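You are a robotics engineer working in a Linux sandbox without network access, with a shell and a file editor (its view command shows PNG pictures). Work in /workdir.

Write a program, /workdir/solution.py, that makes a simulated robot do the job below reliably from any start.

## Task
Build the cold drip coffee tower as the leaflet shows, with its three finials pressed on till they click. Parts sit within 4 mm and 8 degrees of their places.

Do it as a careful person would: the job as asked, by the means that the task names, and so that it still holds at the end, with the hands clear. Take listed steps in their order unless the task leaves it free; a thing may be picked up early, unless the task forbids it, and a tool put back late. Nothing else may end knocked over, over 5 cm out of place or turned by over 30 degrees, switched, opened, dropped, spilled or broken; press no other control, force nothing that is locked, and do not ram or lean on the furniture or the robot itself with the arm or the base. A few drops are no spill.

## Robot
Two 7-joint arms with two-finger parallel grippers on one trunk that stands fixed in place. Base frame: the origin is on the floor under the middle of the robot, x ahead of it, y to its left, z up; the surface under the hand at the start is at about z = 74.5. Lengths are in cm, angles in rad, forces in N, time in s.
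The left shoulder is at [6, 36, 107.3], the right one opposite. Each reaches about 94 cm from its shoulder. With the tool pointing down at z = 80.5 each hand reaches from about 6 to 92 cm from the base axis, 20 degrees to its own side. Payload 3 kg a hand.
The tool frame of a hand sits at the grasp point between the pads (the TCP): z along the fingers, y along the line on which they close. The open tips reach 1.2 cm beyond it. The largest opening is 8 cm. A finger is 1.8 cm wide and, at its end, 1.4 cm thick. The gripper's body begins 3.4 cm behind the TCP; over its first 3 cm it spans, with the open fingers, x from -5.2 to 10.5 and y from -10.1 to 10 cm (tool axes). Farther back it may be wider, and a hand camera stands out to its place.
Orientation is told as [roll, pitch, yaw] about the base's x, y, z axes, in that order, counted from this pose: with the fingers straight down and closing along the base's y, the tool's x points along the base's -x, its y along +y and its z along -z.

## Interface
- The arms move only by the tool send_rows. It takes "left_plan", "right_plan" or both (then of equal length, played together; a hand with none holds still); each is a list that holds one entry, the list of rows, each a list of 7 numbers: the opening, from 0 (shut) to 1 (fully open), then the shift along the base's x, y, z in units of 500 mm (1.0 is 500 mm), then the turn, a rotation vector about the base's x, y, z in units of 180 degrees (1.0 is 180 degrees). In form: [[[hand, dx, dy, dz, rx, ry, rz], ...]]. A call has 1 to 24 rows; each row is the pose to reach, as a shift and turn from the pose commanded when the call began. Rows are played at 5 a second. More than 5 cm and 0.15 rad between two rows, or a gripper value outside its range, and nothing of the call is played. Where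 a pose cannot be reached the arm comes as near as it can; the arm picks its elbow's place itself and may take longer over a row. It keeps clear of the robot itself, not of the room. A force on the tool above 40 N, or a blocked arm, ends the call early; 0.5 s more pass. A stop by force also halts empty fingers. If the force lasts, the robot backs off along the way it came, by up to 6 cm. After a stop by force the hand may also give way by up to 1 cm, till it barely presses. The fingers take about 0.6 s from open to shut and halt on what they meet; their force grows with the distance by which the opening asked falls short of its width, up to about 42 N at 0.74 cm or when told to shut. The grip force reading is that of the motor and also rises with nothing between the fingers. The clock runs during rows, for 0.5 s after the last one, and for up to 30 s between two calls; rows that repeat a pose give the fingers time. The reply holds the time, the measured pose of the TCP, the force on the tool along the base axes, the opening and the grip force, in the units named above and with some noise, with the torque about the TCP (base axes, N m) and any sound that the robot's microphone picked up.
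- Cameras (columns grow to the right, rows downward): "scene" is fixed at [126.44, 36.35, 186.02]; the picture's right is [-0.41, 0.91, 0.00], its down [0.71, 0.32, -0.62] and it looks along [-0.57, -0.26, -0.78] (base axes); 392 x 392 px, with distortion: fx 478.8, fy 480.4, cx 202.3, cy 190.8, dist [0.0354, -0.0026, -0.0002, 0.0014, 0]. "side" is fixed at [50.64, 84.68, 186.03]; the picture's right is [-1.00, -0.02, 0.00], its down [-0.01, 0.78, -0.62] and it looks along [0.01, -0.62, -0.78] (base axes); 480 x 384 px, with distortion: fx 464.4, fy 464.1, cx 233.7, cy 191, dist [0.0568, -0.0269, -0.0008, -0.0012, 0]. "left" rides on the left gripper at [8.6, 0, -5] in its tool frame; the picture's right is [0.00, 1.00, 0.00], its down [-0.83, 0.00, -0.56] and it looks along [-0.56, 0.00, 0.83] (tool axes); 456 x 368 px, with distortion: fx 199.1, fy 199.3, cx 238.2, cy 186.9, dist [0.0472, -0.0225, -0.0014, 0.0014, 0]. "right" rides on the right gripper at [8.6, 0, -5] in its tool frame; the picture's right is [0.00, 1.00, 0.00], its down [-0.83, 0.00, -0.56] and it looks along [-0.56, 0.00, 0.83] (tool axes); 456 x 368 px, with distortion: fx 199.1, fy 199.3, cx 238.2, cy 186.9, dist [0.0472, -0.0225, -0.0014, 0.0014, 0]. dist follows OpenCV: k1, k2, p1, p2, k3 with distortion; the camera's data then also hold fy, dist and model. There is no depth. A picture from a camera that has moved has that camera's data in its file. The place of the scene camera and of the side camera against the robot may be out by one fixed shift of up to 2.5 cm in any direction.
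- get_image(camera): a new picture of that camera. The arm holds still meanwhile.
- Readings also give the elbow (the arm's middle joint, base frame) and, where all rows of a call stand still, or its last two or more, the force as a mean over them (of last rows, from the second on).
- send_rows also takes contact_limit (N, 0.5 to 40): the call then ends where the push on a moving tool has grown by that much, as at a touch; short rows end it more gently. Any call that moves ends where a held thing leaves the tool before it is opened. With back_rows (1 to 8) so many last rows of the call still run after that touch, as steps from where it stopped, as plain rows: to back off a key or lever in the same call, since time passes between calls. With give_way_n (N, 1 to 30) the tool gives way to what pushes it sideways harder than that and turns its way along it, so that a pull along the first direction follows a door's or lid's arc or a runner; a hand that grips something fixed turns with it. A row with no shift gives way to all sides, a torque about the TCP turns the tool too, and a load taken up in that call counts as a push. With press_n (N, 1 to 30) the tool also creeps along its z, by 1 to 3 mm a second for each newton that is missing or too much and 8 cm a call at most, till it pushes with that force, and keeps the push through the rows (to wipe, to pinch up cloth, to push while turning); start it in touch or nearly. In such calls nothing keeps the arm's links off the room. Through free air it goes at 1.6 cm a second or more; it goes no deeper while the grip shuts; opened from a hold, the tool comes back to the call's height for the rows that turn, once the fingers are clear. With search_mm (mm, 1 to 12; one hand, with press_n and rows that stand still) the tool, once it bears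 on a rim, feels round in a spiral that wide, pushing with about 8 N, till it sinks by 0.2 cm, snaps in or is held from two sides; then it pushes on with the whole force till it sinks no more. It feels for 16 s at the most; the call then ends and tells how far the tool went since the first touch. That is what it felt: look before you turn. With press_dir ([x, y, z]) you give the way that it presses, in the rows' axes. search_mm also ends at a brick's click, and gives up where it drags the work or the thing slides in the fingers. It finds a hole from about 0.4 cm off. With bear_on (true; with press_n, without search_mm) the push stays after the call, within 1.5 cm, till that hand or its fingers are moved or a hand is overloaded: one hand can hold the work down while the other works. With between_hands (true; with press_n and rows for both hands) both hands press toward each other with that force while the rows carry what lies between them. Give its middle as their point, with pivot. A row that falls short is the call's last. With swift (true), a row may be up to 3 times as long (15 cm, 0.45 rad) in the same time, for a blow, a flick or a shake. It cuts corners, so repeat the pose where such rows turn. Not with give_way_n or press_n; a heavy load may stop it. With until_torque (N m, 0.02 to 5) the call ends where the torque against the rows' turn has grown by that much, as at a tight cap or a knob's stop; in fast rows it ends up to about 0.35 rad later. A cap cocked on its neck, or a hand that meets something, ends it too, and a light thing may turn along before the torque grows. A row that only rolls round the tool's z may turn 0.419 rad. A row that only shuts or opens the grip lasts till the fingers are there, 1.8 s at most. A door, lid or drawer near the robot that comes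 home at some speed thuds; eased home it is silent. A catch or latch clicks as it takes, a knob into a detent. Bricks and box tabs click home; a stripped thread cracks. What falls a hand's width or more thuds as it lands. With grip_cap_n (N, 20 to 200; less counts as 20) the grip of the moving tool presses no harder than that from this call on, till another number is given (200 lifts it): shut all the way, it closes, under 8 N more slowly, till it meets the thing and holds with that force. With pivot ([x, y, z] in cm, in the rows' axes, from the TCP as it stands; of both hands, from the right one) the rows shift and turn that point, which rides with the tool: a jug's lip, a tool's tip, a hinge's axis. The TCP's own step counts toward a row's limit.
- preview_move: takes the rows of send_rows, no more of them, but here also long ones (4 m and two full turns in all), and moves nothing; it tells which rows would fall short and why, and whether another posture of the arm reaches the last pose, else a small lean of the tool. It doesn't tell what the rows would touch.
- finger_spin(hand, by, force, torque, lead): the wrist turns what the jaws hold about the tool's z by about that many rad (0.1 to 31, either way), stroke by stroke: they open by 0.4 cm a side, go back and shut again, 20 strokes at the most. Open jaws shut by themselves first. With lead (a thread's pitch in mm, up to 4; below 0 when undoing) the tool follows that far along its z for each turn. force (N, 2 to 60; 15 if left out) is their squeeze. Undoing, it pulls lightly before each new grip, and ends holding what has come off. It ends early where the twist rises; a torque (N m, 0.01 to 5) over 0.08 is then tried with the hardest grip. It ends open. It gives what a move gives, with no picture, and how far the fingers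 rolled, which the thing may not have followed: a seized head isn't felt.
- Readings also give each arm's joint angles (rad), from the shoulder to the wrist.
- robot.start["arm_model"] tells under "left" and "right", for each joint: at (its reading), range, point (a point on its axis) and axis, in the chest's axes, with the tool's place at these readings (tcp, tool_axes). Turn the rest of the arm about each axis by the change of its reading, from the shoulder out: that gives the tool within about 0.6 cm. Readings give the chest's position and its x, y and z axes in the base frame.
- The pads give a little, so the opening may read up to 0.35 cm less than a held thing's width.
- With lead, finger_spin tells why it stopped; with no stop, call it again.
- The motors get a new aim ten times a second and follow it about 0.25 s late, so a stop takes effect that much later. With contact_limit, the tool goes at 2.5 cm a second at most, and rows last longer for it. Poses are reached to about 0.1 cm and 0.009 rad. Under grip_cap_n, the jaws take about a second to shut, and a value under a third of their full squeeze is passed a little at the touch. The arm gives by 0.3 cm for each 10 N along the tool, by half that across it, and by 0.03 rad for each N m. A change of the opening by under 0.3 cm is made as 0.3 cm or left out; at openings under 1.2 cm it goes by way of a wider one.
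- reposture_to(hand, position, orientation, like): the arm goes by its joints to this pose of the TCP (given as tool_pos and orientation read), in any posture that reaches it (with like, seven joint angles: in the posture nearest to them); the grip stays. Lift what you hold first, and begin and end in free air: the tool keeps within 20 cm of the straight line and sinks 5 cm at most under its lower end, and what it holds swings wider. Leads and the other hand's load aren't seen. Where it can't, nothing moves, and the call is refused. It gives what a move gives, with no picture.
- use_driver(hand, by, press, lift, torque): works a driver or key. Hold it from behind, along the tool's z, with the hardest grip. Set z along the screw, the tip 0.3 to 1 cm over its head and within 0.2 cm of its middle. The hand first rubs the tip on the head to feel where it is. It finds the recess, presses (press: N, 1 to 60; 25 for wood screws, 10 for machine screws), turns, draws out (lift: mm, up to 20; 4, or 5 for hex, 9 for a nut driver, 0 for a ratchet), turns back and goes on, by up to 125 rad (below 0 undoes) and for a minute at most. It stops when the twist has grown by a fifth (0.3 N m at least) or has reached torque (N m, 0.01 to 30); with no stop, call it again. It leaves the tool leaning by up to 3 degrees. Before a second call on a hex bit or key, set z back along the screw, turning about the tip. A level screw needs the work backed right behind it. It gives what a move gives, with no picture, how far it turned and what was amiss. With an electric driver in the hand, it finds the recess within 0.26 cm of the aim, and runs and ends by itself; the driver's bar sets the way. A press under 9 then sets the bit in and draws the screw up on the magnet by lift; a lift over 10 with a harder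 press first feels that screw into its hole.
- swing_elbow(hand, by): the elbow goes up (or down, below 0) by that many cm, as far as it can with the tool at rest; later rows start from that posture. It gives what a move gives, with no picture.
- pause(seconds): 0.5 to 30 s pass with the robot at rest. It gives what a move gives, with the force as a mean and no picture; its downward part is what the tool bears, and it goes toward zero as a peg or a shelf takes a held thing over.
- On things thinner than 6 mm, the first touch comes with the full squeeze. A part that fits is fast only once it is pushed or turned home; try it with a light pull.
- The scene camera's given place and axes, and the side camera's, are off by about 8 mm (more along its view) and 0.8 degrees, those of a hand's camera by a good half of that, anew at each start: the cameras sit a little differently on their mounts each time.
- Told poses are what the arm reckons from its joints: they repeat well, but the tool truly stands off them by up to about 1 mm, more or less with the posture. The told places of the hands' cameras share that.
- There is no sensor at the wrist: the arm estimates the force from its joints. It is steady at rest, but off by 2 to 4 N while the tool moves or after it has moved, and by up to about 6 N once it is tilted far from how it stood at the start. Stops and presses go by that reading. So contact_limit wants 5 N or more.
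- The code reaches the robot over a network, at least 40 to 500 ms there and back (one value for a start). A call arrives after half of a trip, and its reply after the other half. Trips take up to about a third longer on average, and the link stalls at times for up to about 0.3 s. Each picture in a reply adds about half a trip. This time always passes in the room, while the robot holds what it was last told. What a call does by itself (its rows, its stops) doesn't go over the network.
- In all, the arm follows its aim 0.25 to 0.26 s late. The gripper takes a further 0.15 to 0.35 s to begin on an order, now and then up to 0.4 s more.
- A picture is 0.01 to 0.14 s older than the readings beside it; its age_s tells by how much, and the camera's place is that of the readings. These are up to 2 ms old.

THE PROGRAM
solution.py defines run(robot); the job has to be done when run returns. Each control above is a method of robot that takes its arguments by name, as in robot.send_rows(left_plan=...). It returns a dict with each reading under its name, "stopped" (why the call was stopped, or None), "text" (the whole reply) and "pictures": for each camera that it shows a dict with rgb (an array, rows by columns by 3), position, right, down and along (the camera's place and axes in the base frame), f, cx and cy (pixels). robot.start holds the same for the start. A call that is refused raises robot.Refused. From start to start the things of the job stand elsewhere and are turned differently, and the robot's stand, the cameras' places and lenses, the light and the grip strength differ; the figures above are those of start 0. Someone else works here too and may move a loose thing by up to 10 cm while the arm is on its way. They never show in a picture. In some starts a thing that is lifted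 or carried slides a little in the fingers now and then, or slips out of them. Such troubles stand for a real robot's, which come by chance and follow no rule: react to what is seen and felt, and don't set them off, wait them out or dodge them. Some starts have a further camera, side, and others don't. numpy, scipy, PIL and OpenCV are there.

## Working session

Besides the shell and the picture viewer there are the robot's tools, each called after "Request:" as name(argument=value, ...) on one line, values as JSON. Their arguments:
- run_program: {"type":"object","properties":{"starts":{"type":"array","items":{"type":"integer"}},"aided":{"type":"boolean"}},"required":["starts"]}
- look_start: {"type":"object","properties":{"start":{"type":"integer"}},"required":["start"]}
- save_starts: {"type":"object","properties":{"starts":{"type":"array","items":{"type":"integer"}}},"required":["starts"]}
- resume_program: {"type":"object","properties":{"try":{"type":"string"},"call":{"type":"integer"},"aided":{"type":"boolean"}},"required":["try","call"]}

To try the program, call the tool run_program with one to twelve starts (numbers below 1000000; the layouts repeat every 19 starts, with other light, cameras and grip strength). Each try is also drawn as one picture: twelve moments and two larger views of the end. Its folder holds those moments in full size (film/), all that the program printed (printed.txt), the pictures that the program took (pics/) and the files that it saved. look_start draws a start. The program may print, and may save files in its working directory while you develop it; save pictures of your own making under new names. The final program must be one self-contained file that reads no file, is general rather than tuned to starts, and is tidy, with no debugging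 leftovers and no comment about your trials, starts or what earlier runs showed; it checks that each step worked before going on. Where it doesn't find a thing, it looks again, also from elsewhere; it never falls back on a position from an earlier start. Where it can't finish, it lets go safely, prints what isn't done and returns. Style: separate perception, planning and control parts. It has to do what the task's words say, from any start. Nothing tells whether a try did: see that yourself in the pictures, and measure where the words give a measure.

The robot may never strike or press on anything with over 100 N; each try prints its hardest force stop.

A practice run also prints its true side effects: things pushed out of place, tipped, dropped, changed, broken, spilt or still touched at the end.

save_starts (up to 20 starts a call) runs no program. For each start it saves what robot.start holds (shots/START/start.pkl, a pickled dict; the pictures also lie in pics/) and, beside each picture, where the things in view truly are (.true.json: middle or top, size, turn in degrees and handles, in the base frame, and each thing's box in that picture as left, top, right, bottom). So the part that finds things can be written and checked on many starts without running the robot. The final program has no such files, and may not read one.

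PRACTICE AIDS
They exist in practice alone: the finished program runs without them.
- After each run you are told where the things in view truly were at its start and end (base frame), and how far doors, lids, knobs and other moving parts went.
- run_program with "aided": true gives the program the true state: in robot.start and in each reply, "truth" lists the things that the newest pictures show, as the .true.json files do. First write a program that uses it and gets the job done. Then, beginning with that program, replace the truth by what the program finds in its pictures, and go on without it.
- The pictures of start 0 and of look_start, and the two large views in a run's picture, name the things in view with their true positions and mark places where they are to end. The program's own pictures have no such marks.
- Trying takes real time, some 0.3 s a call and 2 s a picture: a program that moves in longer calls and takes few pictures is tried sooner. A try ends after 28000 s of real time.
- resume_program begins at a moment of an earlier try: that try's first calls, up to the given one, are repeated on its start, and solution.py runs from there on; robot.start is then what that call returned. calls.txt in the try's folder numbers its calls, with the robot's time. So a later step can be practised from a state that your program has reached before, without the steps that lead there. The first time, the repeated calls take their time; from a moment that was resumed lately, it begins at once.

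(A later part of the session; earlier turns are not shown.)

```bash
cd /workdir && cat src/h_kin.py src/i_clear.py src/k_arm.py
```

```text
# ======================================================================================
# Planning
# ======================================================================================

# ---- Kinematics ----------------------------------------------------------------------

EASY_POSTURE = np.array([0.2, 0.0, 0.0, 2.1, 0.0, 1.15, -0.8])


class Chain:
    """The joints of one arm. All methods work on many postures at once."""

    def __init__(self, model, chest):
        self.zero = np.array(model["at"], float)
        self.limits = np.array(model["range"], float).T + [[0.06], [-0.06]]
        self.limits[0, 3] = 0.62  # the controller treats a straighter elbow as stretched
        self.points = to_world(chest, np.array(model["point"], float))
        self.axes = unit(model["axis"]) @ chest[:3, :3].T
        self.tool = chest @ make_pose(model["tcp"], Rotation.from_matrix(np.transpose(model["tool_axes"])).as_matrix())
        self.crosses = np.cross(np.eye(3), self.axes[:, None])
        self.shoulder = self.points[1]
        self.mirror = np.sign((self.points[3] - self.points[4]) @ self.axes[4])  # the arms are mirror images

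    def forward(self, joints):
        """The points and axes of the joints, and the tool's pose."""
        angles = (joints - self.zero)[..., None, None]
        turns = np.eye(3) + np.sin(angles) * self.crosses + (1 - np.cos(angles)) * (self.crosses @ self.crosses)
        links = make_pose(self.points - (turns @ self.points[..., None])[..., 0], turns)
        for k in range(1, 7):
            links[:, k] = links[:, k - 1] @ links[:, k]
        points = (links[..., :3, :3] @ self.points[..., None])[..., 0] + links[..., :3, 3]
        return points, (links[..., :3, :3] @ self.axes[..., None])[..., 0], links[:, 6] @ self.tool

    def solve(self, targets, joints, steps, ease=0.0):
        """Postures that reach the targets from the given ones, and whether they do."""
        for step in range(steps + 1):
            points, axes, tools = self.forward(joints)
            error = np.c_[(targets[:, :3, 3] - tools[:, :3, 3]) / 30,
                          rotvec(targets[:, :3, :3] @ tools[:, :3, :3].transpose(0, 2, 1))]
            if step == steps:
                return joints, np.linalg.norm(error, axis=1) < 0.012
            columns = np.concatenate([np.cross(axes, tools[:, None, :3, 3] - points) / 30, axes], 2)
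            drift = (ease if step < steps - 3 else 0) * (EASY_POSTURE - joints) * [0.15, 0, 1, 0, 0.1, 0, 0]
            error = error - (columns * drift[..., None]).sum(1)
            change = drift + (columns @ np.linalg.solve(columns.transpose(0, 2, 1) @ columns + 2e-3 * np.eye(6), error[..., None]))[..., 0]
            joints = np.clip(joints + change / np.maximum(1, np.abs(change).max(1, keepdims=True) / 0.5), *self.limits)

    def reach(self, targets):
        """Postures with the elbow up for targets anywhere, and whether they get there."""
        joints = np.tile(EASY_POSTURE, (len(targets), 1))
        _, axes, tools = self.forward(joints[:1])
        bearings = [np.arctan2(*(poses[:, 1::-1, 3] - self.shoulder[1::-1]).T) for poses in (targets, tools)]
        joints[:, 0] += (bearings[0] - bearings[1]) * axes[0, 0, 2]
        _, axes, tools = self.forward(joints)
        joints[:, 6] += twist_between(tools, targets) * np.sign(axes[0, 6] @ tools[0, :3, 2])
        return self.solve(targets, np.clip(joints, *self.limits), 14, ease=0.4)

    def follow(self, paths, joints):
        """The postures along paths of equal length, and whether each path can be followed."""
        track, able = [np.tile(joints, (len(paths), 1))], np.ones(len(paths), bool)
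        for poses in paths.transpose(1, 0, 2, 3):
            joints, reached = self.solve(poses, track[-1], 3)
            able &= reached
            track.append(joints)
        return np.stack(track[1:], 1), able

    def strain(self, joints):
        """How near the postures come to a joint's limit, a stretched arm or a straight wrist."""
        margin = np.minimum(joints - self.limits[0], self.limits[1] - joints)
        excess = np.concatenate([1 - margin / 0.35, (1.2 - joints[..., 3:4]) / 0.5, 1 - joints[..., 5:6] / 0.5,
                                 np.abs(joints[..., 4:5]) - 1.2], -1)
        return (np.maximum(excess, 0) ** 2).sum(-1)


def twist_between(start, end):
    """The turn about the tool's z that is left when its z has been swung from one pose to the other."""
    swung = swing(start[..., :3, 2], end[..., :3, 2]) @ start[..., :3, :3]
    return np.arctan2((swung[..., 1] * end[..., :3, 0]).sum(-1), (swung[..., 0] * end[..., :3, 0]).sum(-1))


def path_through(start, end, corners=(), laps=0, count=None, stride=4.0):
    """Poses along straight lines through the corners; the tool turns between the first corner and the last."""
    points = np.array([start[:3, 3], *corners, end[:3, 3]])
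    twist = twist_between(start, end) + 2 * np.pi * laps
    lean = rotvec(swing(start[:3, 2], end[:3, 2]))
    lengths = np.r_[0, np.cumsum(np.linalg.norm(np.diff(points, axis=0), axis=1) + 1e-3)]
    turned = np.interp(lengths, lengths[[1, -2] if len(corners) else [0, -1]], [0, 1])
    efforts = np.maximum(np.diff(lengths) / stride, np.diff(turned) * (abs(twist) + np.linalg.norm(lean)) / 0.13)
    marks = np.r_[0, np.cumsum(np.ceil(efforts))]
    rows = np.linspace(0, marks[-1], (count or int(marks[-1])) + 1)[1:]
    shares = np.interp(rows, marks, turned)[:, None]
    positions = np.stack([np.interp(rows, marks, points[:, k]) for k in range(3)], 1)
    return make_pose(positions, turn(shares * lean) @ start[:3, :3] @ turn(shares * twist * UP))


# ---- Keeping clear -------------------------------------------------------------------

FAR = 3.0  # gaps wider than this are all the same


def spheres(xs, ys, depths, radius):
    """A block of spheres in the tool's frame: x, y, z and radius. Depths count back from the TCP."""
    return lattice(xs, ys, -np.array(depths), [radius]).reshape(-1, 4)


HAND_BODY = np.concatenate([
    spheres([-1.0, 1.0], np.linspace(-9.3, 9.3, 12), [4.4], 1.35),  # palm
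    spheres([-1.1, 1.1], np.linspace(-8.3, 8.3, 6), [7.8], 2.6),
    spheres([0.0], [-8.5, 8.5], [11.0], 3.6),  # cable
    spheres([-3.9], [-2.4, 0, 2.4], [5.4, 7.0], 1.8),  # box opposite the camera
    spheres([9.0], [-0.9, 0.9], [6.5], 2.5),  # camera
    spheres([5.5], [0.0], [8.2], 2.0),
    spheres([0.0], [0.0], [12.5, 15.5], 5.0),  # flange
    spheres([0.0], [-5.5, 5.5], [13.0], 4.3),
    spheres([0.0], [0.0], [20.7], 6.5),
])


# The forearm bulges to one side of the wrist: how far back, how far aside, radius.
FOREARM = np.array([(0, 0, 7), (0, 7.5, 7), (8, 6.5, 7), (16, 3, 7.5), (25, 0, 7.5)])


def finger_spheres(gap):
    return np.concatenate([block for side in (-1, 1) for block in (
        spheres([-0.7, 0, 0.7], side * (gap / 2 + np.array([0.2, 1.25])), [-1.0, -0.3, 0.4], 0.3),
        spheres([0.0], side * (gap / 2 + np.array([0.95, 1.3])), [1.3], 0.95),
        spheres([0.0], side * (gap / 2 + np.array([0.95, 1.8])), [2.6], 0.95))])


def hand_spheres(gap, load=None):
    """The hand at an opening, and the part in it."""
    blocks = [HAND_BODY, finger_spheres(gap)]
    if load:
        blocks.append(np.pad(load.skin(90), ((0, 0), (0, 1))))
    return np.concatenate(blocks)


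def gaps_to(points, radii, things, table_z):
    """For each set of spheres, its gap to the table and to each thing."""
    points, radii = points.astype(np.float32), np.asarray(radii, np.float32)
    low, high = (points - radii[:, None]).min(1), (points + radii[:, None]).max(1)
    gaps = np.full((len(points), 1 + len(things)), FAR)
    gaps[:, 0] = low[:, 2] - table_z
    for k, thing in enumerate(things, 1):
        near = np.linalg.norm(np.clip(thing.centre, low, high) - thing.centre, axis=1) < thing.reach + FAR
        if near.any():
            gaps[near, k] = (thing.distance(points[near]) - radii).min(1)
    return np.minimum(gaps, FAR)


def hand_gaps(tools, hand, things, table_z):
    return gaps_to(to_world(tools, hand[:, :3]), hand[:, 3], things, table_z)


def arm_gaps(chain, joints, things, table_z):
    """How far the forearm stays from all things, from the robot's trunk and from its other shoulder."""
    points, axes, _ = chain.forward(joints)
    forearm = points[:, 4:5] + chain.mirror * (FOREARM[:, :1] * axes[:, 4:5] - FOREARM[:, 1:2] * axes[:, 5:6])
    forearm = np.concatenate([forearm, points[:, 3:4]], 1)
    trunk = np.hypot(np.maximum(points[:, 4, 0] - 8, 0), np.maximum(np.abs(points[:, 4, 1]) - 12, 0)) - 10
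    shoulder = np.linalg.norm(forearm - chain.shoulder * [1, -1, 1], axis=-1).min(1) - 21
    return np.min([gaps_to(forearm, np.r_[FOREARM[:, 2], 8], things, table_z).min(1), trunk, shoulder], 0)


def posture_costs(chain, tools, things, table_z):
    """How awkward it is for an arm to reach each pose; infinite where it can't."""
    if not len(tools):
        return np.zeros(0)
    joints, able = chain.reach(tools)
    gaps = arm_gaps(chain, joints, things, table_z)
    across = np.maximum(0, -np.sign(chain.shoulder[1]) * tools[:, 1, 3])
    costs = 1.5 * chain.strain(joints) + 2 * np.exp(-gaps) + 0.06 * across + 0.03 * (joints[:, 6] - EASY_POSTURE[6]) ** 2
    return np.where(able & (gaps > 0) & (across < 22), costs, np.inf)


# ---- Paths ---------------------------------------------------------------------------

RISES = (0, 4, 9, 15, 22, 31)
CEILING = 134.0


def path_shapes(start, end, ways, home):
    """Corners for paths that go out one way, across and in another way, straight or bent towards the arm's home."""
    for up, down in itertools.product(RISES, RISES):
        first, last = start + up * ways[0], end + down * ways[1]
        slope = abs(first[2] - last[2])
        if max(first[2], last[2]) < max(CEILING, start[2] + 1, end[2] + 1) and (slope < 7 or 0 in (up, down) or up == 4):
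            yield [first, last]
            if np.linalg.norm((first - last)[:2]) > 15:
                middle = 0.35 * (first + last) + 0.3 * home
                yield [first, np.r_[middle[:2], max(first[2], last[2])], last]


def ways_out(start, end):
    """How a path may leave its ends: straight up, or else back along a leaning tool."""
    return itertools.product(*[[UP] + [unit(0.1 * UP - pose[:3, 2])] * int(pose[2, 2] > -0.99) for pose in (start, end)])


def routes(chain, joints, start, end, ways, hand, things, table_z, then=None):
    """Paths that keep the hand and the arm clear and from which the arm can go on, the best first."""
    home = chain.shoulder * [0, 0.7, 1] + 45 * EX
    twist = twist_between(start, end)
    shapes = [(corners, laps) for corners in path_shapes(start[:3, 3], end[:3, 3], ways, home)
              for laps in ((0, -np.sign(twist)) if abs(twist) > 0.5 else (0,))]
    rough = np.array([path_through(start, end, corners, laps, 20) for corners, laps in shapes])
    onward = path_through(end, end if then is None else then, count=2)
    tracks, able = chain.follow(np.concatenate([rough, np.broadcast_to(onward, (len(rough), 2, 4, 4))], 1), joints)
    leeway = min(0.0, arm_gaps(chain, joints[None], things, table_z)[0] - 0.5)
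    able &= arm_gaps(chain, tracks.reshape(-1, 7), things, table_z).reshape(len(rough), -1).min(1) > leeway
    strains = chain.strain(tracks)
    paths = {k: path_through(start, end, *shapes[k]) for k in np.flatnonzero(able)}
    queue = sorted((len(path) + 5 * strains[k].max() + 10 * strains[k, -1], k, False) for k, path in paths.items())
    at_ends = hand_gaps(np.array([start, end]), hand, things, table_z)
    while queue:
        cost, k, rated = heapq.heappop(queue)
        if rated:
            yield paths[k]
            continue
        dense = path_through(start, end, *shapes[k], 2 * len(paths[k]))
        gaps = hand_gaps(dense, hand, things, table_z)
        away = [np.linalg.norm(dense[:, :3, 3] - pose[:3, 3], axis=1)[:, None] for pose in (start, end)]
        wanted = np.minimum(FAR, np.minimum(at_ends[0] + 0.25 * away[0], at_ends[1] + 0.25 * away[1]))
        if (gaps > np.minimum(wanted - 0.4, 0.4)).all():
            heapq.heappush(queue, (cost + 4 * (np.maximum(wanted - gaps, 0).max(1) ** 2).sum(), k, True))


# ---- Places to look from ---------------------------------------------------------------

def viewpoints(chain, axes, targets, hand, load, bench, count, earlier=()):
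    """Tool poses with these axes from which the camera sees the targets well and from different sides,
    and what they are worth together."""
    camera, centre = axes @ CAMERA_IN_TOOL[:3, :3], targets.mean(0)
    rays = unit(lattice(np.linspace(-0.6, 0.6, 5), [-0.6, -0.35, -0.1, 0.12], [1.0]).reshape(-1, 3)) @ camera.T
    eyes = (centre - np.multiply.outer([12.0, 15, 18, 22, 26, 31, 37], rays)).reshape(-1, 3)
    tools = make_pose(eyes - axes @ CAMERA_IN_TOOL[:3, 3], axes)
    free = hand_gaps(tools, hand, bench.obstacles(), bench.height).min(1) > 2
    eyes, tools = eyes[free], tools[free]
    costs = posture_costs(chain, tools, bench.obstacles(), bench.height)
    values = np.zeros(len(eyes))
    for k in np.flatnonzero(costs < 6):
        local = (targets - eyes[k]) @ camera
        across, down = local[:, :2].T / np.maximum(local[:, 2], 0.1)
        screens = bench.things() + ([Part(load.kind, tools[k] @ load.pose)] if load else [])
        shown = (np.abs(across) < 1.05) & (down > -0.86) & (down < 0.27) & ~hidden(targets, eyes[k], screens)
        values[k] = shown.mean() ** 1.5 / np.linalg.norm(eyes[k] - centre) / (1 + 0.2 * costs[k])
    chosen, used, worth = [], list(earlier), 0.0
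    while len(chosen) < count and values.any():
        parallax = [angle_between(unit(eyes - centre), unit(eye - centre)) for eye in used]
        gains = values * np.min([np.full(len(eyes), 0.75)] + parallax, 0)
        best = np.argmax(gains)
        chosen.append(tools[best])
        used.append(eyes[best])
        values[best], worth = 0, worth + gains[best]
    return chosen, worth


# ======================================================================================
# Control
# ======================================================================================

class Mishap(Exception):
    """Something went otherwise than planned; the step may be tried again."""


class Arm:
    """One arm with its gripper and its camera."""

    WIDEST, EMPTY = 8.0, 0.45

    def __init__(self, robot, side):
        self.robot, self.side, self.sign = robot, side, 1 if side == "left" else -1
        chest = make_pose(robot.start["chest position"], np.transpose(robot.start["chest axes"]))
        self.chain = Chain(robot.start["arm_model"][side], chest)
        self.mount = np.eye(4)  # how the camera sits against its told place
        self.offset = np.zeros(3)  # from the tool's reading to its place as the camera's data give it
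        self.opening, self.snaps = 1.0, 0
        self.load = None  # the part in the hand, with its pose in the tool's frame
        self.trail = []  # the paths by which it came
        self.load_views = []  # the newest pictures since the part was taken
        self.read(robot.start)

    def read(self, reply):
        axes = Rotation.from_euler("xyz", reply[f"{self.side}_orientation"]).as_matrix() @ TOOL_DOWN
        self.pose = make_pose(reply[f"{self.side}_tool_pos"] + self.offset, axes)
        self.joints = np.array(reply[f"{self.side}_joint angles"])
        self.gap = reply[f"{self.side}_finger_gap"]
        self.snaps += any(line.startswith("heard") and ("snap" in line or "click" in line)
                          for line in reply["text"].splitlines())
        return reply["stopped"]

    def held(self):
        return Part(self.load.kind, self.pose @ self.load.pose)

    def rows(self, path, origin):
        """The rows for a path; their turns run on smoothly past half a turn."""
        turns = rotvec(path[:, :3, :3] @ origin[:3, :3].T)
        for k in range(1, len(turns)):
            same = turns[k] + 2 * np.pi * np.outer([0, -1, 1], unit(turns[k]))
            turns[k] = same[np.argmin(np.linalg.norm(same - turns[k - 1], axis=1))]
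        return np.c_[np.full(len(path), self.opening), (path[:, :3, 3] - origin[:3, 3]) / 50, turns / np.pi]

    def send(self, rows, **options):
        """Plays rows and tells why they were stopped, if they were."""
        stopped = self.read(self.robot.send_rows(**{f"{self.side}_plan": [np.asarray(rows).tolist()]}, **options))
        if self.load and (self.gap < self.EMPTY or "left the tool" in (stopped or "")):
            raise Mishap(f"the {self.load.kind.name} slipped out of the {self.side} hand")
        return stopped

    def stand(self, count=1, **options):
        return self.send([[self.opening, 0, 0, 0, 0, 0, 0]] * count, **options)

    def play(self, path, **options):
        origin = self.pose
        while len(path):
            rows = self.rows(path[:23], origin)
            steps = np.pi * np.linalg.norm(np.diff(rows[:, 4:], axis=0), axis=1)
            count = 1 + int(np.argmax(np.r_[(steps > 0.148) | (np.linalg.norm(rows[1:, 4:], axis=1) > 0.97), True]))
            stopped = self.send(np.r_[rows[:count], rows[count - 1:count]], **options)
            if stopped:
                return stopped
            origin, path = path[count - 1], path[count:]
        return None

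    def go(self, pose, stride=4.0, **options):
        """Goes straight to a pose, by the stride in each row."""
        return self.play(path_through(self.pose, pose, stride=stride), **options)

    def is_at(self, pose, within=0.5):
        return (np.linalg.norm(self.pose[:3, 3] - pose[:3, 3]) < within
                and np.linalg.norm(rotvec(self.pose[:3, :3] @ pose[:3, :3].T)) < within / 10)

    def can_follow(self, path):
        few = path[np.unique(np.linspace(0, len(path) - 1, 24).round().astype(int))]
        try:
            reply = self.robot.preview_move(**{f"{self.side}_plan": [self.rows(few, self.pose).tolist()]})
        except self.robot.Refused:
            return False
        return "fall short" not in reply["text"]

    def set_gap(self, gap):
        if self.opening != gap / self.WIDEST:
            self.opening = gap / self.WIDEST
            self.stand()

    def raise_elbow(self):
        """The elbow sags as the hand turns to and fro; this brings it back up while the tool stays."""
        easy, able = self.chain.solve(self.chain.forward(self.joints[None])[2], self.joints[None], 10, ease=0.4)
        high, now = self.chain.forward(np.r_[easy, [self.joints]])[0][:, 3, 2]
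        if able[0] and high > now + 1.5:
            self.read(self.robot.swing_elbow(hand=self.side, by=float(high - now)))

    def is_contorted(self, by=1.3):
        """Whether the joints are far from the easy posture for the tool's pose."""
        return np.abs(self.joints - self.chain.reach(self.pose[None])[0][0]).max() > by

    def reposture(self, pose):
        """Goes to a pose by the joints, into an easy posture."""
        orientation = Rotation.from_matrix(pose[:3, :3] @ TOOL_DOWN).as_euler("xyz")
        like = self.chain.reach(pose[None])[0][0]
        self.read(self.robot.reposture_to(hand=self.side, position=pose[:3, 3].tolist(),
                                          orientation=orientation.tolist(), like=like.tolist()))

    def look(self):
        picture = self.robot.get_image(camera=self.side)["pictures"][self.side]
        view = View(picture, self.mount, self.gap, self.load)
        self.offset = self.offset + view.tool[:3, 3] - self.pose[:3, 3]
        self.pose = view.tool
        self.load_views = self.load_views[-2:] + [view] if self.load else []
        return view
```

```bash
cd /workdir && cat src/j_plan.py src/devtail.py 2>/dev/null || cat src/j_plan.py devtail.py
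```

```text
# ---- Grips and moves -----------------------------------------------------------------

LIFT = 4.0  # how far a part is raised straight up from where it was
DECK_SPAN = 5.8  # from the hole in a deck's middle to its rim


def open_gap(kind):
    """The opening with which the hand comes to a part and leaves it."""
    return 7.2 if kind is DECK else min(8.0, kind.grips[0][1] + 2.0)


def lift_of(kind):
    """A finial may lie under a deck's rim, so it is raised just a little and then drawn out."""
    return 0.8 if kind is FINIAL else LIFT


def grip_width(kind):
    return DECK_SPAN if kind is DECK else kind.grips[0][1]


@functools.lru_cache(maxsize=None)
def grips_of(kind):
    """The ways to hold a part, as poses of the tool in the part's frame, and their costs."""
    if kind is DECK:
        grips = [make_pose(4.85 * heading(np.pi / 3) + height * UP, tool_axes(np.pi / 3 + quarter))
                 for height in (0.65, 1.35) for quarter in (-np.pi / 2, np.pi / 2)]
        return np.array(grips), np.array([0, 0, 1, 1.0])
    grips, costs = [], []
    slants = [*range(-165, 181, 15), *[-52, -22, 22, 52] * (kind is FINIAL)]
    for (rank, (height, width)), slant, back in itertools.product(enumerate(kind.grips), slants, (0, 0.45, 0.7)):
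        axes = tool_axes(0, np.radians(slant))
        grip = make_pose(height * UP - back * axes[:, 2], axes)
        hand = np.concatenate([HAND_BODY, finger_spheres(width + 0.3), finger_spheres(open_gap(kind))])
        skin = to_local(grip, kind.skin)
        on_palm = (np.abs(skin[:, 0]) < 2.2) & (skin[:, 2] < -3.15)
        if (kind.distance(to_world(grip, hand[:, :3])) - hand[:, 3]).min() > -0.12 and not on_palm.any():
            grips.append(grip)
            costs.append(0.3 * rank + 0.8 * back + 0.3 * (slant != 0))
    return np.array(grips), np.array(costs)


def spins_of(kind, pose):
    """The poses in which a part takes up the same space as in this one."""
    if kind.keyed:
        return pose @ spun(np.arange(3) * 2 * np.pi / 3)
    level = np.arctan2(pose[2, 1], pose[2, 0]) if abs(pose[2, 2]) < 0.999 else -np.arctan2(pose[1, 0], pose[0, 0])
    return pose @ spun(level + np.arange(24) * np.pi / 12)


def rate_grips(kind, grips, pose, things, table_z, chains, slack=0.3):
    """The tool's pose for each grip and spin of a part, and its cost for each arm.

    The hand's model is generous; at a price it may reach into things by the slack.
    """
    tools = spins_of(kind, pose) @ grips[:, None]
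    flat, hand = tools.reshape(-1, 4, 4), hand_spheres(open_gap(kind))
    lean = angle_between(flat[:, :3, 2], -UP)
    chosen = np.flatnonzero(lean < 1.65)
    chosen = chosen[hand_gaps(flat[chosen], hand, [], table_z)[:, 0] > -slack]
    gaps = FAR
    for shift in (0 * UP, lift_of(kind) * UP, -LIFT * flat[:, :3, 2]):
        gaps = np.minimum(gaps, hand_gaps(shifted(flat, shift)[chosen], hand, things, table_z))
        chosen, gaps = chosen[gaps.min(1) > -slack], gaps[gaps.min(1) > -slack]
    cramp = 1.5 * np.exp(-gaps / 0.4) + 0.5 * np.exp(-gaps) + 30 * np.maximum(-gaps, 0)
    plain = 0.8 * lean[chosen] + 0.6 * lean[chosen] ** 2 + cramp.sum(1)
    costs = np.full((len(chains), len(flat)), np.inf)
    for row, chain in zip(costs, chains):
        row[chosen] = plain + posture_costs(chain, flat[chosen], things, table_z)
    return tools, costs.reshape(len(chains), *tools.shape[:2])


def retreat_of(kind, grip):
    """How far the hand has to draw back from a grip till the fingertips are well clear of the part."""
    return 3.2 - min(to_local(grip, kind.skin)[:, 2].min(), 0)


def drawn_back(tool, distance):
    return shifted(tool, -distance * tool[:3, 2])


@dataclass
class Move:
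    """One pick and place."""
    cost: float = np.inf
    arm: int = 0
    take: np.ndarray = None  # the tool's pose at the pick
    goal: np.ndarray = None  # the part's pose at the end
    seat: Seat = None  # None where the part is only put by
    as_ball: bool = False  # a finial taken like an upright one, however it lies


def cheapest(*moves):
    return min(moves, key=lambda move: move.cost)


def upright(part):
    return Part(part.kind, pose_from(part.kind, part.centre, UP))


class Planner:
    """Finds the moves that bring a part into the tower, among the things that stand round it."""

    FAIR_COST = 9.0

    def __init__(self, part, seats, tower, bench, chains, arm_costs, failed, later=None):
        """Moves like the failed ones cost more. Later is what will stand there when the part goes in."""
        self.part, self.tower, self.bench, self.chains = part, tower, bench, chains
        self.arm_costs, self.failed = np.asarray(arm_costs), failed
        self.things = bench.obstacles(part)
        self.later = later or self.things
        self.grips, self.grip_costs = grips_of(part.kind)
        self.tools, self.takes = self.rate_takes(part.pose)
        self.puts = {seat: self.rate_puts(tower.goal(seat)) for seat in seats}

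    def rate(self, pose, things):
        return rate_grips(self.part.kind, self.grips, pose, things, self.bench.height, self.chains)

    def rate_takes(self, pose):
        tools, costs = self.rate(pose, self.things)
        costs += self.grip_costs[:, None] + self.arm_costs[:, None, None]
        for move in self.failed:
            unlike = 3 - (tools[..., :3, :3] * move.take[:3, :3]).sum((-1, -2))
            costs[move.arm] += 0.7 + 2 * np.exp(-unlike / 0.4)
        return tools, costs

    def rate_puts(self, goal):
        """The cost of each grip at a seat, which the camera sees badly from below."""
        tools, costs = self.rate(goal, self.later)
        return (costs + 2 * np.maximum(-tools[..., 2, 0] - 0.3, 0)).min(2)

    def move_to(self, goal, puts, seat=None):
        """The cheapest way to a goal, given what each grip costs there."""
        totals = self.takes + puts[..., None]
        arm, grip, spin = np.unravel_index(np.argmin(totals), totals.shape)
        return Move(totals[arm, grip, spin], arm, self.tools[grip, spin], goal, seat)

    def direct(self):
        moves = [self.move_to(self.tower.goal(seat), puts, seat) for seat, puts in self.puts.items()]
        return cheapest(Move(), *moves)

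    def onward_cost(self, pose):
        """What it will cost to bring the part into the tower from a pose."""
        takes = self.rate(pose, self.later)[1].min(2) + self.grip_costs
        return min([(takes + puts).min() for puts in self.puts.values()], default=0)

    def free_spots(self, count):
        """Bare places within easy reach, with room for the hand, not far from the part."""
        bare = self.bench.bare[self.tower.distance(self.bench.bare) > 20]
        room = np.full(len(bare), 14.0)
        for thing in self.bench.stands + self.bench.things(self.part):
            room = np.minimum(room, np.min([thing.distance(bare + UP * height) + spare
                                            for height, spare in ((1, 4), (6, 0), (12, 0))], 0))
        stretch = np.abs(np.hypot(bare[:, 0] - 6, np.abs(bare[:, 1]) - 36) - 47)
        values = room - 0.25 * np.maximum(stretch - 10, 0) - 0.07 * np.linalg.norm(bare - self.part.centre, axis=1)
        values[room < self.part.reach + 5] = -np.inf
        for _ in range(count):
            if len(bare) and np.isfinite(values.max()):
                spot = bare[np.argmax(values)]
                values[np.linalg.norm(bare - spot, axis=1) < 14] = -np.inf
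                yield spot

    def rest_poses(self, spot):
        """How the part may be let go at a spot: the pose, the pose it will settle in, and a cost."""
        kind, headings = self.part.kind, heading(np.arange(8) * np.pi / 4)
        choices = [] if kind in (GROUNDS_GLASS, FLASK) else [(UP, UP, 0)]
        if kind in (GROUNDS_GLASS, FLASK, FINIAL, SHORT_POST, LONG_POST):
            choices += [(level, level, 1) for level in headings]
        if kind is FINIAL:
            choices += [(unit(level - dip * UP), level, 2 + dip) for dip in (0.3, 1.2) for level in headings]
            choices += [(unit(UP + 0.3 * level), UP, 1.5) for level in headings]
        for axis, settled, cost in choices:
            yield *[pose_from(kind, spot + kind.rest_height(a) * UP, a) for a in (axis, settled)], cost

    def by_way_of_a_rest(self):
        """The move to a place from which the part goes in more easily; the cost includes going on from there."""
        best = Move()
        for spot in self.free_spots(4 * np.isfinite(self.takes).any()):
            for pose, settled, cost in self.rest_poses(spot):
                move = self.move_to(pose, self.rate(pose, self.things)[1].min(2))
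                if move.cost + cost < best.cost:
                    move.cost += cost + min(self.onward_cost(settled), 30)
                    best = cheapest(best, move)
                if best.cost < 1.3 * self.FAIR_COST:
                    return best
            if best.cost < 2 * self.FAIR_COST:
                break
        return best

    def as_ball(self):
        """A finial is round enough to be brought into the open by any grip, best along or across its axis."""
        shifts = np.r_[[0 * UP], 0.4 * heading(np.arange(12) * np.pi / 6)]
        room = gaps_to(self.part.centre + shifts[:, None], [0], self.things, self.bench.height)[:, 1:].min(1)
        tools, takes = self.rate_takes(shifted(upright(self.part).pose, shifts[np.argmax(np.minimum(room, 1.5))]))
        askew = np.sin(2 * angle_between(tools[..., :3, 1], self.part.axis)) ** 2
        shallow = (tools[..., :3, 3] - self.part.centre)[..., 2] > 0.85
        takes, moves = takes + 2 * askew + 3 * shallow, [Move()]
        for spot in self.free_spots(3):
            goal = make_pose(spot)
            totals = takes + self.rate(goal, self.things)[1].min(2)[..., None] + self.FAIR_COST + 2
            arm, grip, spin = np.unravel_index(np.argmin(totals), totals.shape)
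            moves.append(Move(totals[arm, grip, spin], arm, tools[grip, spin], goal, as_ball=True))
        return cheapest(*moves)

    def aside(self):
        """The best move that only puts the part by."""
        move = self.by_way_of_a_rest()
        cramped = self.part.kind is FINIAL and self.takes.min() > 4
        return cheapest(move, self.as_ball()) if cramped else move

    def best(self):
        move = self.direct()
        return move if move.cost < self.FAIR_COST else cheapest(move, self.aside())


def placements(load, goal, tool, chain, things, table_z):
    """The tool poses that bring a held part to a goal, the best first."""
    tools, costs = rate_grips(load.kind, inverse(load.pose)[None], goal, things, table_z, [chain], 0.5)
    tools, costs = tools[0], costs[0, 0] + 0.1 * np.abs(twist_between(tool, tools[0]))
    return [tools[k] for k in np.argsort(costs) if np.isfinite(costs[k])]


def aligned(load, goal, tool):
    """The tool pose nearest to the given one that puts the held part at the goal."""
    axes = swing((tool @ load.pose)[:3, 2], goal[:3, 2]) @ (tool @ load.pose)[:3, :3]
    if load.kind.keyed:
        axes = max(spins_of(load.kind, goal)[:, :3, :3], key=lambda other: np.trace(other.T @ axes))
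    return make_pose(goal[:3, 3], axes) @ inverse(load.pose)


# ---- Grips and moves -----------------------------------------------------------------

LIFT = 4.0  # how far a part is raised straight up from where it was
DECK_SPAN = 5.8  # from the hole in a deck's middle to its rim


def open_gap(kind):
    """The opening with which the hand comes to a part and leaves it."""
    return 7.2 if kind is DECK else min(8.0, kind.grips[0][1] + 2.0)


def lift_of(kind):
    """A finial may lie under a deck's rim, so it is raised just a little and then drawn out."""
    return 0.8 if kind is FINIAL else LIFT


def grip_width(kind):
    return DECK_SPAN if kind is DECK else kind.grips[0][1]


@functools.lru_cache(maxsize=None)
def grips_of(kind):
    """The ways to hold a part, as poses of the tool in the part's frame, and their costs."""
    if kind is DECK:
        grips = [make_pose(4.85 * heading(np.pi / 3) + height * UP, tool_axes(np.pi / 3 + quarter))
                 for height in (0.65, 1.35) for quarter in (-np.pi / 2, np.pi / 2)]
        return np.array(grips), np.array([0, 0, 1, 1.0])
    grips, costs = [], []
    slants = [*range(-165, 181, 15), *[-52, -22, 22, 52] * (kind is FINIAL)]
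    for (rank, (height, width)), slant, back in itertools.product(enumerate(kind.grips), slants, (0, 0.45, 0.7)):
        axes = tool_axes(0, np.radians(slant))
        grip = make_pose(height * UP - back * axes[:, 2], axes)
        hand = np.concatenate([HAND_BODY, finger_spheres(width + 0.3), finger_spheres(open_gap(kind))])
        skin = to_local(grip, kind.skin)
        on_palm = (np.abs(skin[:, 0]) < 2.2) & (skin[:, 2] < -3.15)
        if (kind.distance(to_world(grip, hand[:, :3])) - hand[:, 3]).min() > -0.12 and not on_palm.any():
            grips.append(grip)
            costs.append(0.3 * rank + 0.8 * back + 0.3 * (slant != 0))
    return np.array(grips), np.array(costs)


def spins_of(kind, pose):
    """The poses in which a part takes up the same space as in this one."""
    if kind.keyed:
        return pose @ spun(np.arange(3) * 2 * np.pi / 3)
    level = np.arctan2(pose[2, 1], pose[2, 0]) if abs(pose[2, 2]) < 0.999 else -np.arctan2(pose[1, 0], pose[0, 0])
    return pose @ spun(level + np.arange(24) * np.pi / 12)


def rate_grips(kind, grips, pose, things, table_z, chains, slack=0.3):
    """The tool's pose for each grip and spin of a part, and its cost for each arm.

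    The hand's model is generous; at a price it may reach into things by the slack.
    """
    tools = spins_of(kind, pose) @ grips[:, None]
    flat, hand = tools.reshape(-1, 4, 4), hand_spheres(open_gap(kind))
    lean = angle_between(flat[:, :3, 2], -UP)
    chosen = np.flatnonzero(lean < 1.65)
    chosen = chosen[hand_gaps(flat[chosen], hand, [], table_z)[:, 0] > -slack]
    gaps = FAR
    for shift in (0 * UP, lift_of(kind) * UP, -LIFT * flat[:, :3, 2]):
        gaps = np.minimum(gaps, hand_gaps(shifted(flat, shift)[chosen], hand, things, table_z))
        chosen, gaps = chosen[gaps.min(1) > -slack], gaps[gaps.min(1) > -slack]
    cramp = 1.5 * np.exp(-gaps / 0.4) + 0.5 * np.exp(-gaps) + 30 * np.maximum(-gaps, 0)
    plain = 0.8 * lean[chosen] + 0.6 * lean[chosen] ** 2 + cramp.sum(1)
    costs = np.full((len(chains), len(flat)), np.inf)
    for row, chain in zip(costs, chains):
        row[chosen] = plain + posture_costs(chain, flat[chosen], things, table_z)
    return tools, costs.reshape(len(chains), *tools.shape[:2])


def retreat_of(kind, grip):
    """How far the hand has to draw back from a grip till the fingertips are well clear of the part."""
    return 3.2 - min(to_local(grip, kind.skin)[:, 2].min(), 0)


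def drawn_back(tool, distance):
    return shifted(tool, -distance * tool[:3, 2])


@dataclass
class Move:
    """One pick and place."""
    cost: float = np.inf
    arm: int = 0
    take: np.ndarray = None  # the tool's pose at the pick
    goal: np.ndarray = None  # the part's pose at the end
    seat: Seat = None  # None where the part is only put by
    as_ball: bool = False  # a finial taken like an upright one, however it lies


def cheapest(*moves):
    return min(moves, key=lambda move: move.cost)


def upright(part):
    return Part(part.kind, pose_from(part.kind, part.centre, UP))


class Planner:
    """Finds the moves that bring a part into the tower, among the things that stand round it."""

    FAIR_COST = 9.0

    def __init__(self, part, seats, tower, bench, chains, arm_costs, failed, later=None):
        """Moves like the failed ones cost more. Later is what will stand there when the part goes in."""
        self.part, self.tower, self.bench, self.chains = part, tower, bench, chains
        self.arm_costs, self.failed = np.asarray(arm_costs), failed
        self.things = bench.obstacles(part)
        self.later = later or self.things
        self.grips, self.grip_costs = grips_of(part.kind)
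        self.tools, self.takes = self.rate_takes(part.pose)
        self.puts = {seat: self.rate_puts(tower.goal(seat)) for seat in seats}

    def rate(self, pose, things):
        return rate_grips(self.part.kind, self.grips, pose, things, self.bench.height, self.chains)

    def rate_takes(self, pose):
        tools, costs = self.rate(pose, self.things)
        costs += self.grip_costs[:, None] + self.arm_costs[:, None, None]
        for move in self.failed:
            unlike = 3 - (tools[..., :3, :3] * move.take[:3, :3]).sum((-1, -2))
            costs[move.arm] += 0.7 + 2 * np.exp(-unlike / 0.4)
        return tools, costs

    def rate_puts(self, goal):
        """The cost of each grip at a seat, which the camera sees badly from below."""
        tools, costs = self.rate(goal, self.later)
        return (costs + 2 * np.maximum(-tools[..., 2, 0] - 0.3, 0)).min(2)

    def move_to(self, goal, puts, seat=None):
        """The cheapest way to a goal, given what each grip costs there."""
        totals = self.takes + puts[..., None]
        arm, grip, spin = np.unravel_index(np.argmin(totals), totals.shape)
        return Move(totals[arm, grip, spin], arm, self.tools[grip, spin], goal, seat)

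    def direct(self):
        moves = [self.move_to(self.tower.goal(seat), puts, seat) for seat, puts in self.puts.items()]
        return cheapest(Move(), *moves)

    def onward_cost(self, pose):
        """What it will cost to bring the part into the tower from a pose."""
        takes = self.rate(pose, self.later)[1].min(2) + self.grip_costs
        return min([(takes + puts).min() for puts in self.puts.values()], default=0)

    def free_spots(self, count):
        """Bare places within easy reach, with room for the hand, not far from the part."""
        bare = self.bench.bare[self.tower.distance(self.bench.bare) > 20]
        room = np.full(len(bare), 14.0)
        for thing in self.bench.stands + self.bench.things(self.part):
            room = np.minimum(room, np.min([thing.distance(bare + UP * height) + spare
                                            for height, spare in ((1, 4), (6, 0), (12, 0))], 0))
        stretch = np.abs(np.hypot(bare[:, 0] - 6, np.abs(bare[:, 1]) - 36) - 47)
        values = room - 0.25 * np.maximum(stretch - 10, 0) - 0.07 * np.linalg.norm(bare - self.part.centre, axis=1)
        values[room < self.part.reach + 5] = -np.inf
        for _ in range(count):
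            if len(bare) and np.isfinite(values.max()):
                spot = bare[np.argmax(values)]
                values[np.linalg.norm(bare - spot, axis=1) < 14] = -np.inf
                yield spot

    def rest_poses(self, spot):
        """How the part may be let go at a spot: the pose, the pose it will settle in, and a cost."""
        kind, headings = self.part.kind, heading(np.arange(8) * np.pi / 4)
        choices = [] if kind in (GROUNDS_GLASS, FLASK) else [(UP, UP, 0)]
        if kind in (GROUNDS_GLASS, FLASK, FINIAL, SHORT_POST, LONG_POST):
            choices += [(level, level, 1) for level in headings]
        if kind is FINIAL:
            choices += [(unit(level - dip * UP), level, 2 + dip) for dip in (0.3, 1.2) for level in headings]
            choices += [(unit(UP + 0.3 * level), UP, 1.5) for level in headings]
        for axis, settled, cost in choices:
            yield *[pose_from(kind, spot + kind.rest_height(a) * UP, a) for a in (axis, settled)], cost

    def by_way_of_a_rest(self):
        """The move to a place from which the part goes in more easily; the cost includes going on from there."""
        best = Move()
        for spot in self.free_spots(4 * np.isfinite(self.takes).any()):
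            for pose, settled, cost in self.rest_poses(spot):
                move = self.move_to(pose, self.rate(pose, self.things)[1].min(2))
                if move.cost + cost < best.cost:
                    move.cost += cost + min(self.onward_cost(settled), 30)
                    best = cheapest(best, move)
                if best.cost < 1.3 * self.FAIR_COST:
                    return best
            if best.cost < 2 * self.FAIR_COST:
                break
        return best

    def as_ball(self):
        """A finial is round enough to be brought into the open by any grip, best along or across its axis."""
        shifts = np.r_[[0 * UP], 0.4 * heading(np.arange(12) * np.pi / 6)]
        room = gaps_to(self.part.centre + shifts[:, None], [0], self.things, self.bench.height)[:, 1:].min(1)
        tools, takes = self.rate_takes(shifted(upright(self.part).pose, shifts[np.argmax(np.minimum(room, 1.5))]))
        askew = np.sin(2 * angle_between(tools[..., :3, 1], self.part.axis)) ** 2
        shallow = (tools[..., :3, 3] - self.part.centre)[..., 2] > 0.85
        takes, moves = takes + 2 * askew + 3 * shallow, [Move()]
        for spot in self.free_spots(3):
            goal = make_pose(spot)
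            totals = takes + self.rate(goal, self.things)[1].min(2)[..., None] + self.FAIR_COST + 2
            arm, grip, spin = np.unravel_index(np.argmin(totals), totals.shape)
            moves.append(Move(totals[arm, grip, spin], arm, tools[grip, spin], goal, as_ball=True))
        return cheapest(*moves)

    def aside(self):
        """The best move that only puts the part by."""
        move = self.by_way_of_a_rest()
        cramped = self.part.kind is FINIAL and self.takes.min() > 4
        return cheapest(move, self.as_ball()) if cramped else move

    def best(self):
        move = self.direct()
        return move if move.cost < self.FAIR_COST else cheapest(move, self.aside())


def placements(load, goal, tool, chain, things, table_z):
    """The tool poses that bring a held part to a goal, the best first."""
    tools, costs = rate_grips(load.kind, inverse(load.pose)[None], goal, things, table_z, [chain], 0.5)
    tools, costs = tools[0], costs[0, 0] + 0.1 * np.abs(twist_between(tool, tools[0]))
    return [tools[k] for k in np.argsort(costs) if np.isfinite(costs[k])]


def aligned(load, goal, tool):
    """The tool pose nearest to the given one that puts the held part at the goal."""
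    axes = swing((tool @ load.pose)[:3, 2], goal[:3, 2]) @ (tool @ load.pose)[:3, :3]
    if load.kind.keyed:
        axes = max(spins_of(load.kind, goal)[:, :3, :3], key=lambda other: np.trace(other.T @ axes))
    return make_pose(goal[:3, 3], axes) @ inverse(load.pose)




# DEV ----------------------------------------------------------------------------------
import time as _t, pickle as _p, traceback as _tb, builtins as _b
np.set_printoptions(precision=2, suppress=True, linewidth=200)
_N={'drip tower base':BASE,'drip carafe':CARAFE,'short tower post':SHORT_POST,'long tower post':LONG_POST,'tower deck':DECK,'grounds glass':GROUNDS_GLASS,'filter stone':STONE,'water flask':FLASK,'flask lid':LID,'finial':FINIAL}
_KN={v:k for k,v in list(globals().items()) if isinstance(v,Kind)}
_S=dict(truth=[],n=0,t=0,log=[],calls=0,f=None,b=None)
def _w(*a):
    print(f"{_S['t']:.0f}s c{_S['calls']} p{_S['n']}",*a,file=_S['f'],flush=True)
def _pk(p): return p and (_KN[p.kind],p.pose.copy(),p.score)
def _err(p):
    T=[t for t in _S['truth'] if _N.get(t['name']) is p.kind]
    if not T: return f'{p.centre} t{np.degrees(np.arccos(np.clip(p.axis[2],-1,1))):.0f} s{p.score:.2f} notruth'
    t=min(T,key=lambda t:np.linalg.norm(p.centre-t['centre']))
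    s=f"{p.centre} err{p.centre-t['centre']} t{np.degrees(np.arccos(np.clip(p.axis[2],-1,1))):.1f}/{t['tilt']} s{p.score:.2f}"
    if p.kind.keyed: s+=f" dyaw{(np.degrees(np.arctan2(p.pose[1,0],p.pose[0,0]))-t['yaw']-90+60)%120-60:.1f}"
    return s
class _R:
    def __init__(s,r): s.r=r; s.start=r.start; s.Refused=r.Refused
    def __getattr__(s,k):
        def f(**kw):
            try: o=getattr(s.r,k)(**kw)
            except s.Refused as e: _w('REFUSED',k,e); raise
            _S['calls']+=1; _S['t']=o.get('time_s',_S['t'])
            if k=='get_image':
                t=o.get('truth') or []; _S['truth']=t['things'] if isinstance(t,dict) else t
                _S['pic']={a:b for a,b in o['pictures'][kw['camera']].items() if a!='rgb'}
            ex=[x for x in o['text'].split('\n') if x and not x.startswith(('left_','right_','chest','time_s','left joints','right joints','stopped','every row','stops so far'))] if k!='get_image' else []
            if o['stopped'] or ex:
                side='left' if 'left_plan' in kw else 'right'
                _w('   ',k,(o['stopped'] or '')[:90],str(ex)[:230],o.get(side+'_tool_pos'),o.get(side+'_force'),o.get(side+'_finger_gap'))
            if k=='reposture_to': _w('REPOSTURE',kw['hand'])
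            return o
        return f
def _hook(c,name,after=None,before=None):
    o=getattr(c,name) if isinstance(c,type) else c[name]
    def f(*a,**k):
        if before: before(*a,**k)
        r=o(*a,**k)
        if after: after(r,*a,**k)
        return r
    if isinstance(c,type): setattr(c,name,f)
    else: c[name]=f
def _look(v,arm):
    v.n=_S['n']; _S['n']+=1
    _S['log'].append(dict(ev='view',n=v.n,side=arm.side,pic=_S['pic'],mount=arm.mount,gap=arm.gap,load=_pk(arm.load),truth=_S['truth'],joints=arm.joints,call=_S['calls']))
def _ev(ev,views=(),**k):
    B=_S['b']; bench=B.bench
    _S['log'].append(dict(ev=ev,views=[v.n for v in views],parts=[_pk(p) for p in bench.parts],fix=[_pk(p) if isinstance(p,Part) else (p.pose,p.section,p.half_width) for p in bench.fixtures],
        mats=[(p.pose,p.section,p.half_width) for p in bench.mats],outline=bench.outline,height=bench.height,bare=bench.bare if ev=='survey' else None,
        seats=[bench.parts.index(s.part) if s.part in bench.parts else None for s in B.tower.seats] if B.tower else None,**k))
def _held(arm): return Part(arm.load.kind,arm.pose@arm.load.pose,arm.load.score)
_hook(Arm,'look',_look)
_hook(Builder,'__init__',lambda r,b,robot:_S.update(b=b))
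_hook(Builder,'survey',lambda r,b:(_ev('survey'),_w('survey',b.bench.height,[(p.kind.name[:5],round(p.score,2)) for p in b.bench.parts+b.bench.fixtures if isinstance(p,Part)])))
_hook(globals(),'find_again',before=lambda p,v,bench:_ev('inspect',v,part=bench.parts.index(p)),after=lambda r,p,v,bench:_w('inspect',p.kind.name,len(v),_err(r) if r else 'NONE','moved %.1f'%np.linalg.norm(r.centre-p.centre) if r else ''))
_hook(Builder,'confirm',before=lambda b,p,v:_ev('confirm',v,part=b.bench.parts.index(p)),after=lambda r,b,p,v:_w('  confirm',_err(p)))
_hook(Builder,'pick',before=lambda b,arm,p,mv,v:_w('PICK',p.kind.name,arm.side,'c%.1f'%mv.cost,'ball' if mv.as_ball else 'seat' if mv.seat else 'rest','lean %.0f'%np.degrees(angle_between(mv.take[:3,2],-UP)),'slant %.0f'%np.degrees(angle_between(mv.take[:3,2],-p.axis))),after=lambda r,b,arm,*a:_w('  gap',arm.gap,'q',arm.joints))
_hook(Builder,'recover',before=lambda b:_p.dump(_S['log'],open('log.pkl','wb')))
_hook(globals(),'fit_tower',before=lambda t,g,v,b:_ev('tower',v,guides=[t.seats.index(s) for s in g]),after=lambda r,t,g,v,b:_w('  tower',r,'%.2f'%_S['tshare'],[_err(s.part) for s in g][:1]))
_hook(globals(),'fit_parts',after=lambda r,p,*a,**k:p[0].kind is BASE and _S.update(tshare=r[1]))
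_hook(globals(),'find_tower',before=lambda t,v,b:_ev('findtower',v),after=lambda r,t,v,b:_w('FINDTOWER',r,_err(t.foot.part)))
_hook(globals(),'find_parts',before=lambda w,v,bench,known,lo,hi,**k:_S['b'].bench is bench and _ev('find',v,wanted={_KN[a]:b for a,b in w.items()},lo=lo,hi=hi))
def _play(r,arm,path,**k):
    if len(path)>3 and not r:
        q=arm.chain.follow(path[None],_S['q0'])[0][0,-1]; d=np.abs(q-arm.joints).max()
        _S['log'].append(dict(ev='play',side=arm.side,q0=_S['q0'],q1=arm.joints,path=path.astype('f4')))
_hook(Arm,'play',before=lambda arm,path,**k:_S.update(q0=arm.joints),after=_play)
def _elb(r,arm):
    if np.abs(arm.joints-_S['qe']).max()>1e-9: _w('  elbow',_S['qe'],arm.joints,arm.pose[:3,3]-_S['pe'])
_hook(Arm,'raise_elbow',before=lambda arm:_S.update(qe=arm.joints,pe=arm.pose[:3,3]),after=_elb)
_hook(globals(),'fit_load',before=lambda l,v,th:_ev('load',v,load=_pk(l)),after=lambda r,l,v,th:_w('  load',r.pose[:3,3]-l.pose[:3,3],np.degrees(rotvec(r.pose[:3,:3]@l.pose[:3,:3].T)),'s%.2f'%r.score))
_hook(Builder,'sink',before=lambda b,arm,t:arm.load and _w('  over',_err(_held(arm)),'lean %.0f'%np.degrees(angle_between(arm.pose[:3,2],-UP))),after=lambda r,b,arm,t:_w('  left %.2f'%r))
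_hook(globals(),'is_gone',after=lambda r,p,v,b:r and (_ev('gone',v,part=b.parts.index(p)),_w('GONE',p.kind.name,_err(p))))
_hook(Builder,'check_seat',before=lambda b,arm,p,s:_ev('seat',part=b.bench.parts.index(p),seat=b.tower.seats.index(s),first=_S['n']),after=lambda r,b,arm,p,s:_w('SEATED',p.kind.name,_err(p),'cpu %.0f'%_t.process_time()))
_hook(Builder,'put_by',after=lambda r,b,arm,g:_w('PUTBY',r.kind.name,r.centre,r.axis))
_hook(Builder,'search_near',after=lambda r,b,p:_w('search_near',p.kind.name,[_err(q) for q in b.known(p.kind)]))
_hook(Builder,'search_table',after=lambda r,b:(_ev('search'),_w('search_table',{k.name:len(b.known(k)) for k in CONTENTS if len(b.known(k))<CONTENTS[k]})))
_hook(Builder,'travel',after=lambda r,b,arm,end,then=None:r or _w('NOWAY',arm.side,arm.pose[:3,3],end[:3,3],end[:3,2],arm.joints))
_hook(Builder,'retrace',after=lambda r,b,arm:_w('RETRACE',r))
_hook(Mishap,'__init__',lambda r,s,msg:_w('MISHAP',msg))
_run=run
def run(robot):
    _S['f']=open('dev.txt','w')
    try: _run(_R(robot))
    except Exception: _w(_tb.format_exc()); print(_tb.format_exc()[-600:])
    _w('END cpu %.0f'%_t.process_time()); _p.dump(_S['log'],open('log.pkl','wb'))
```

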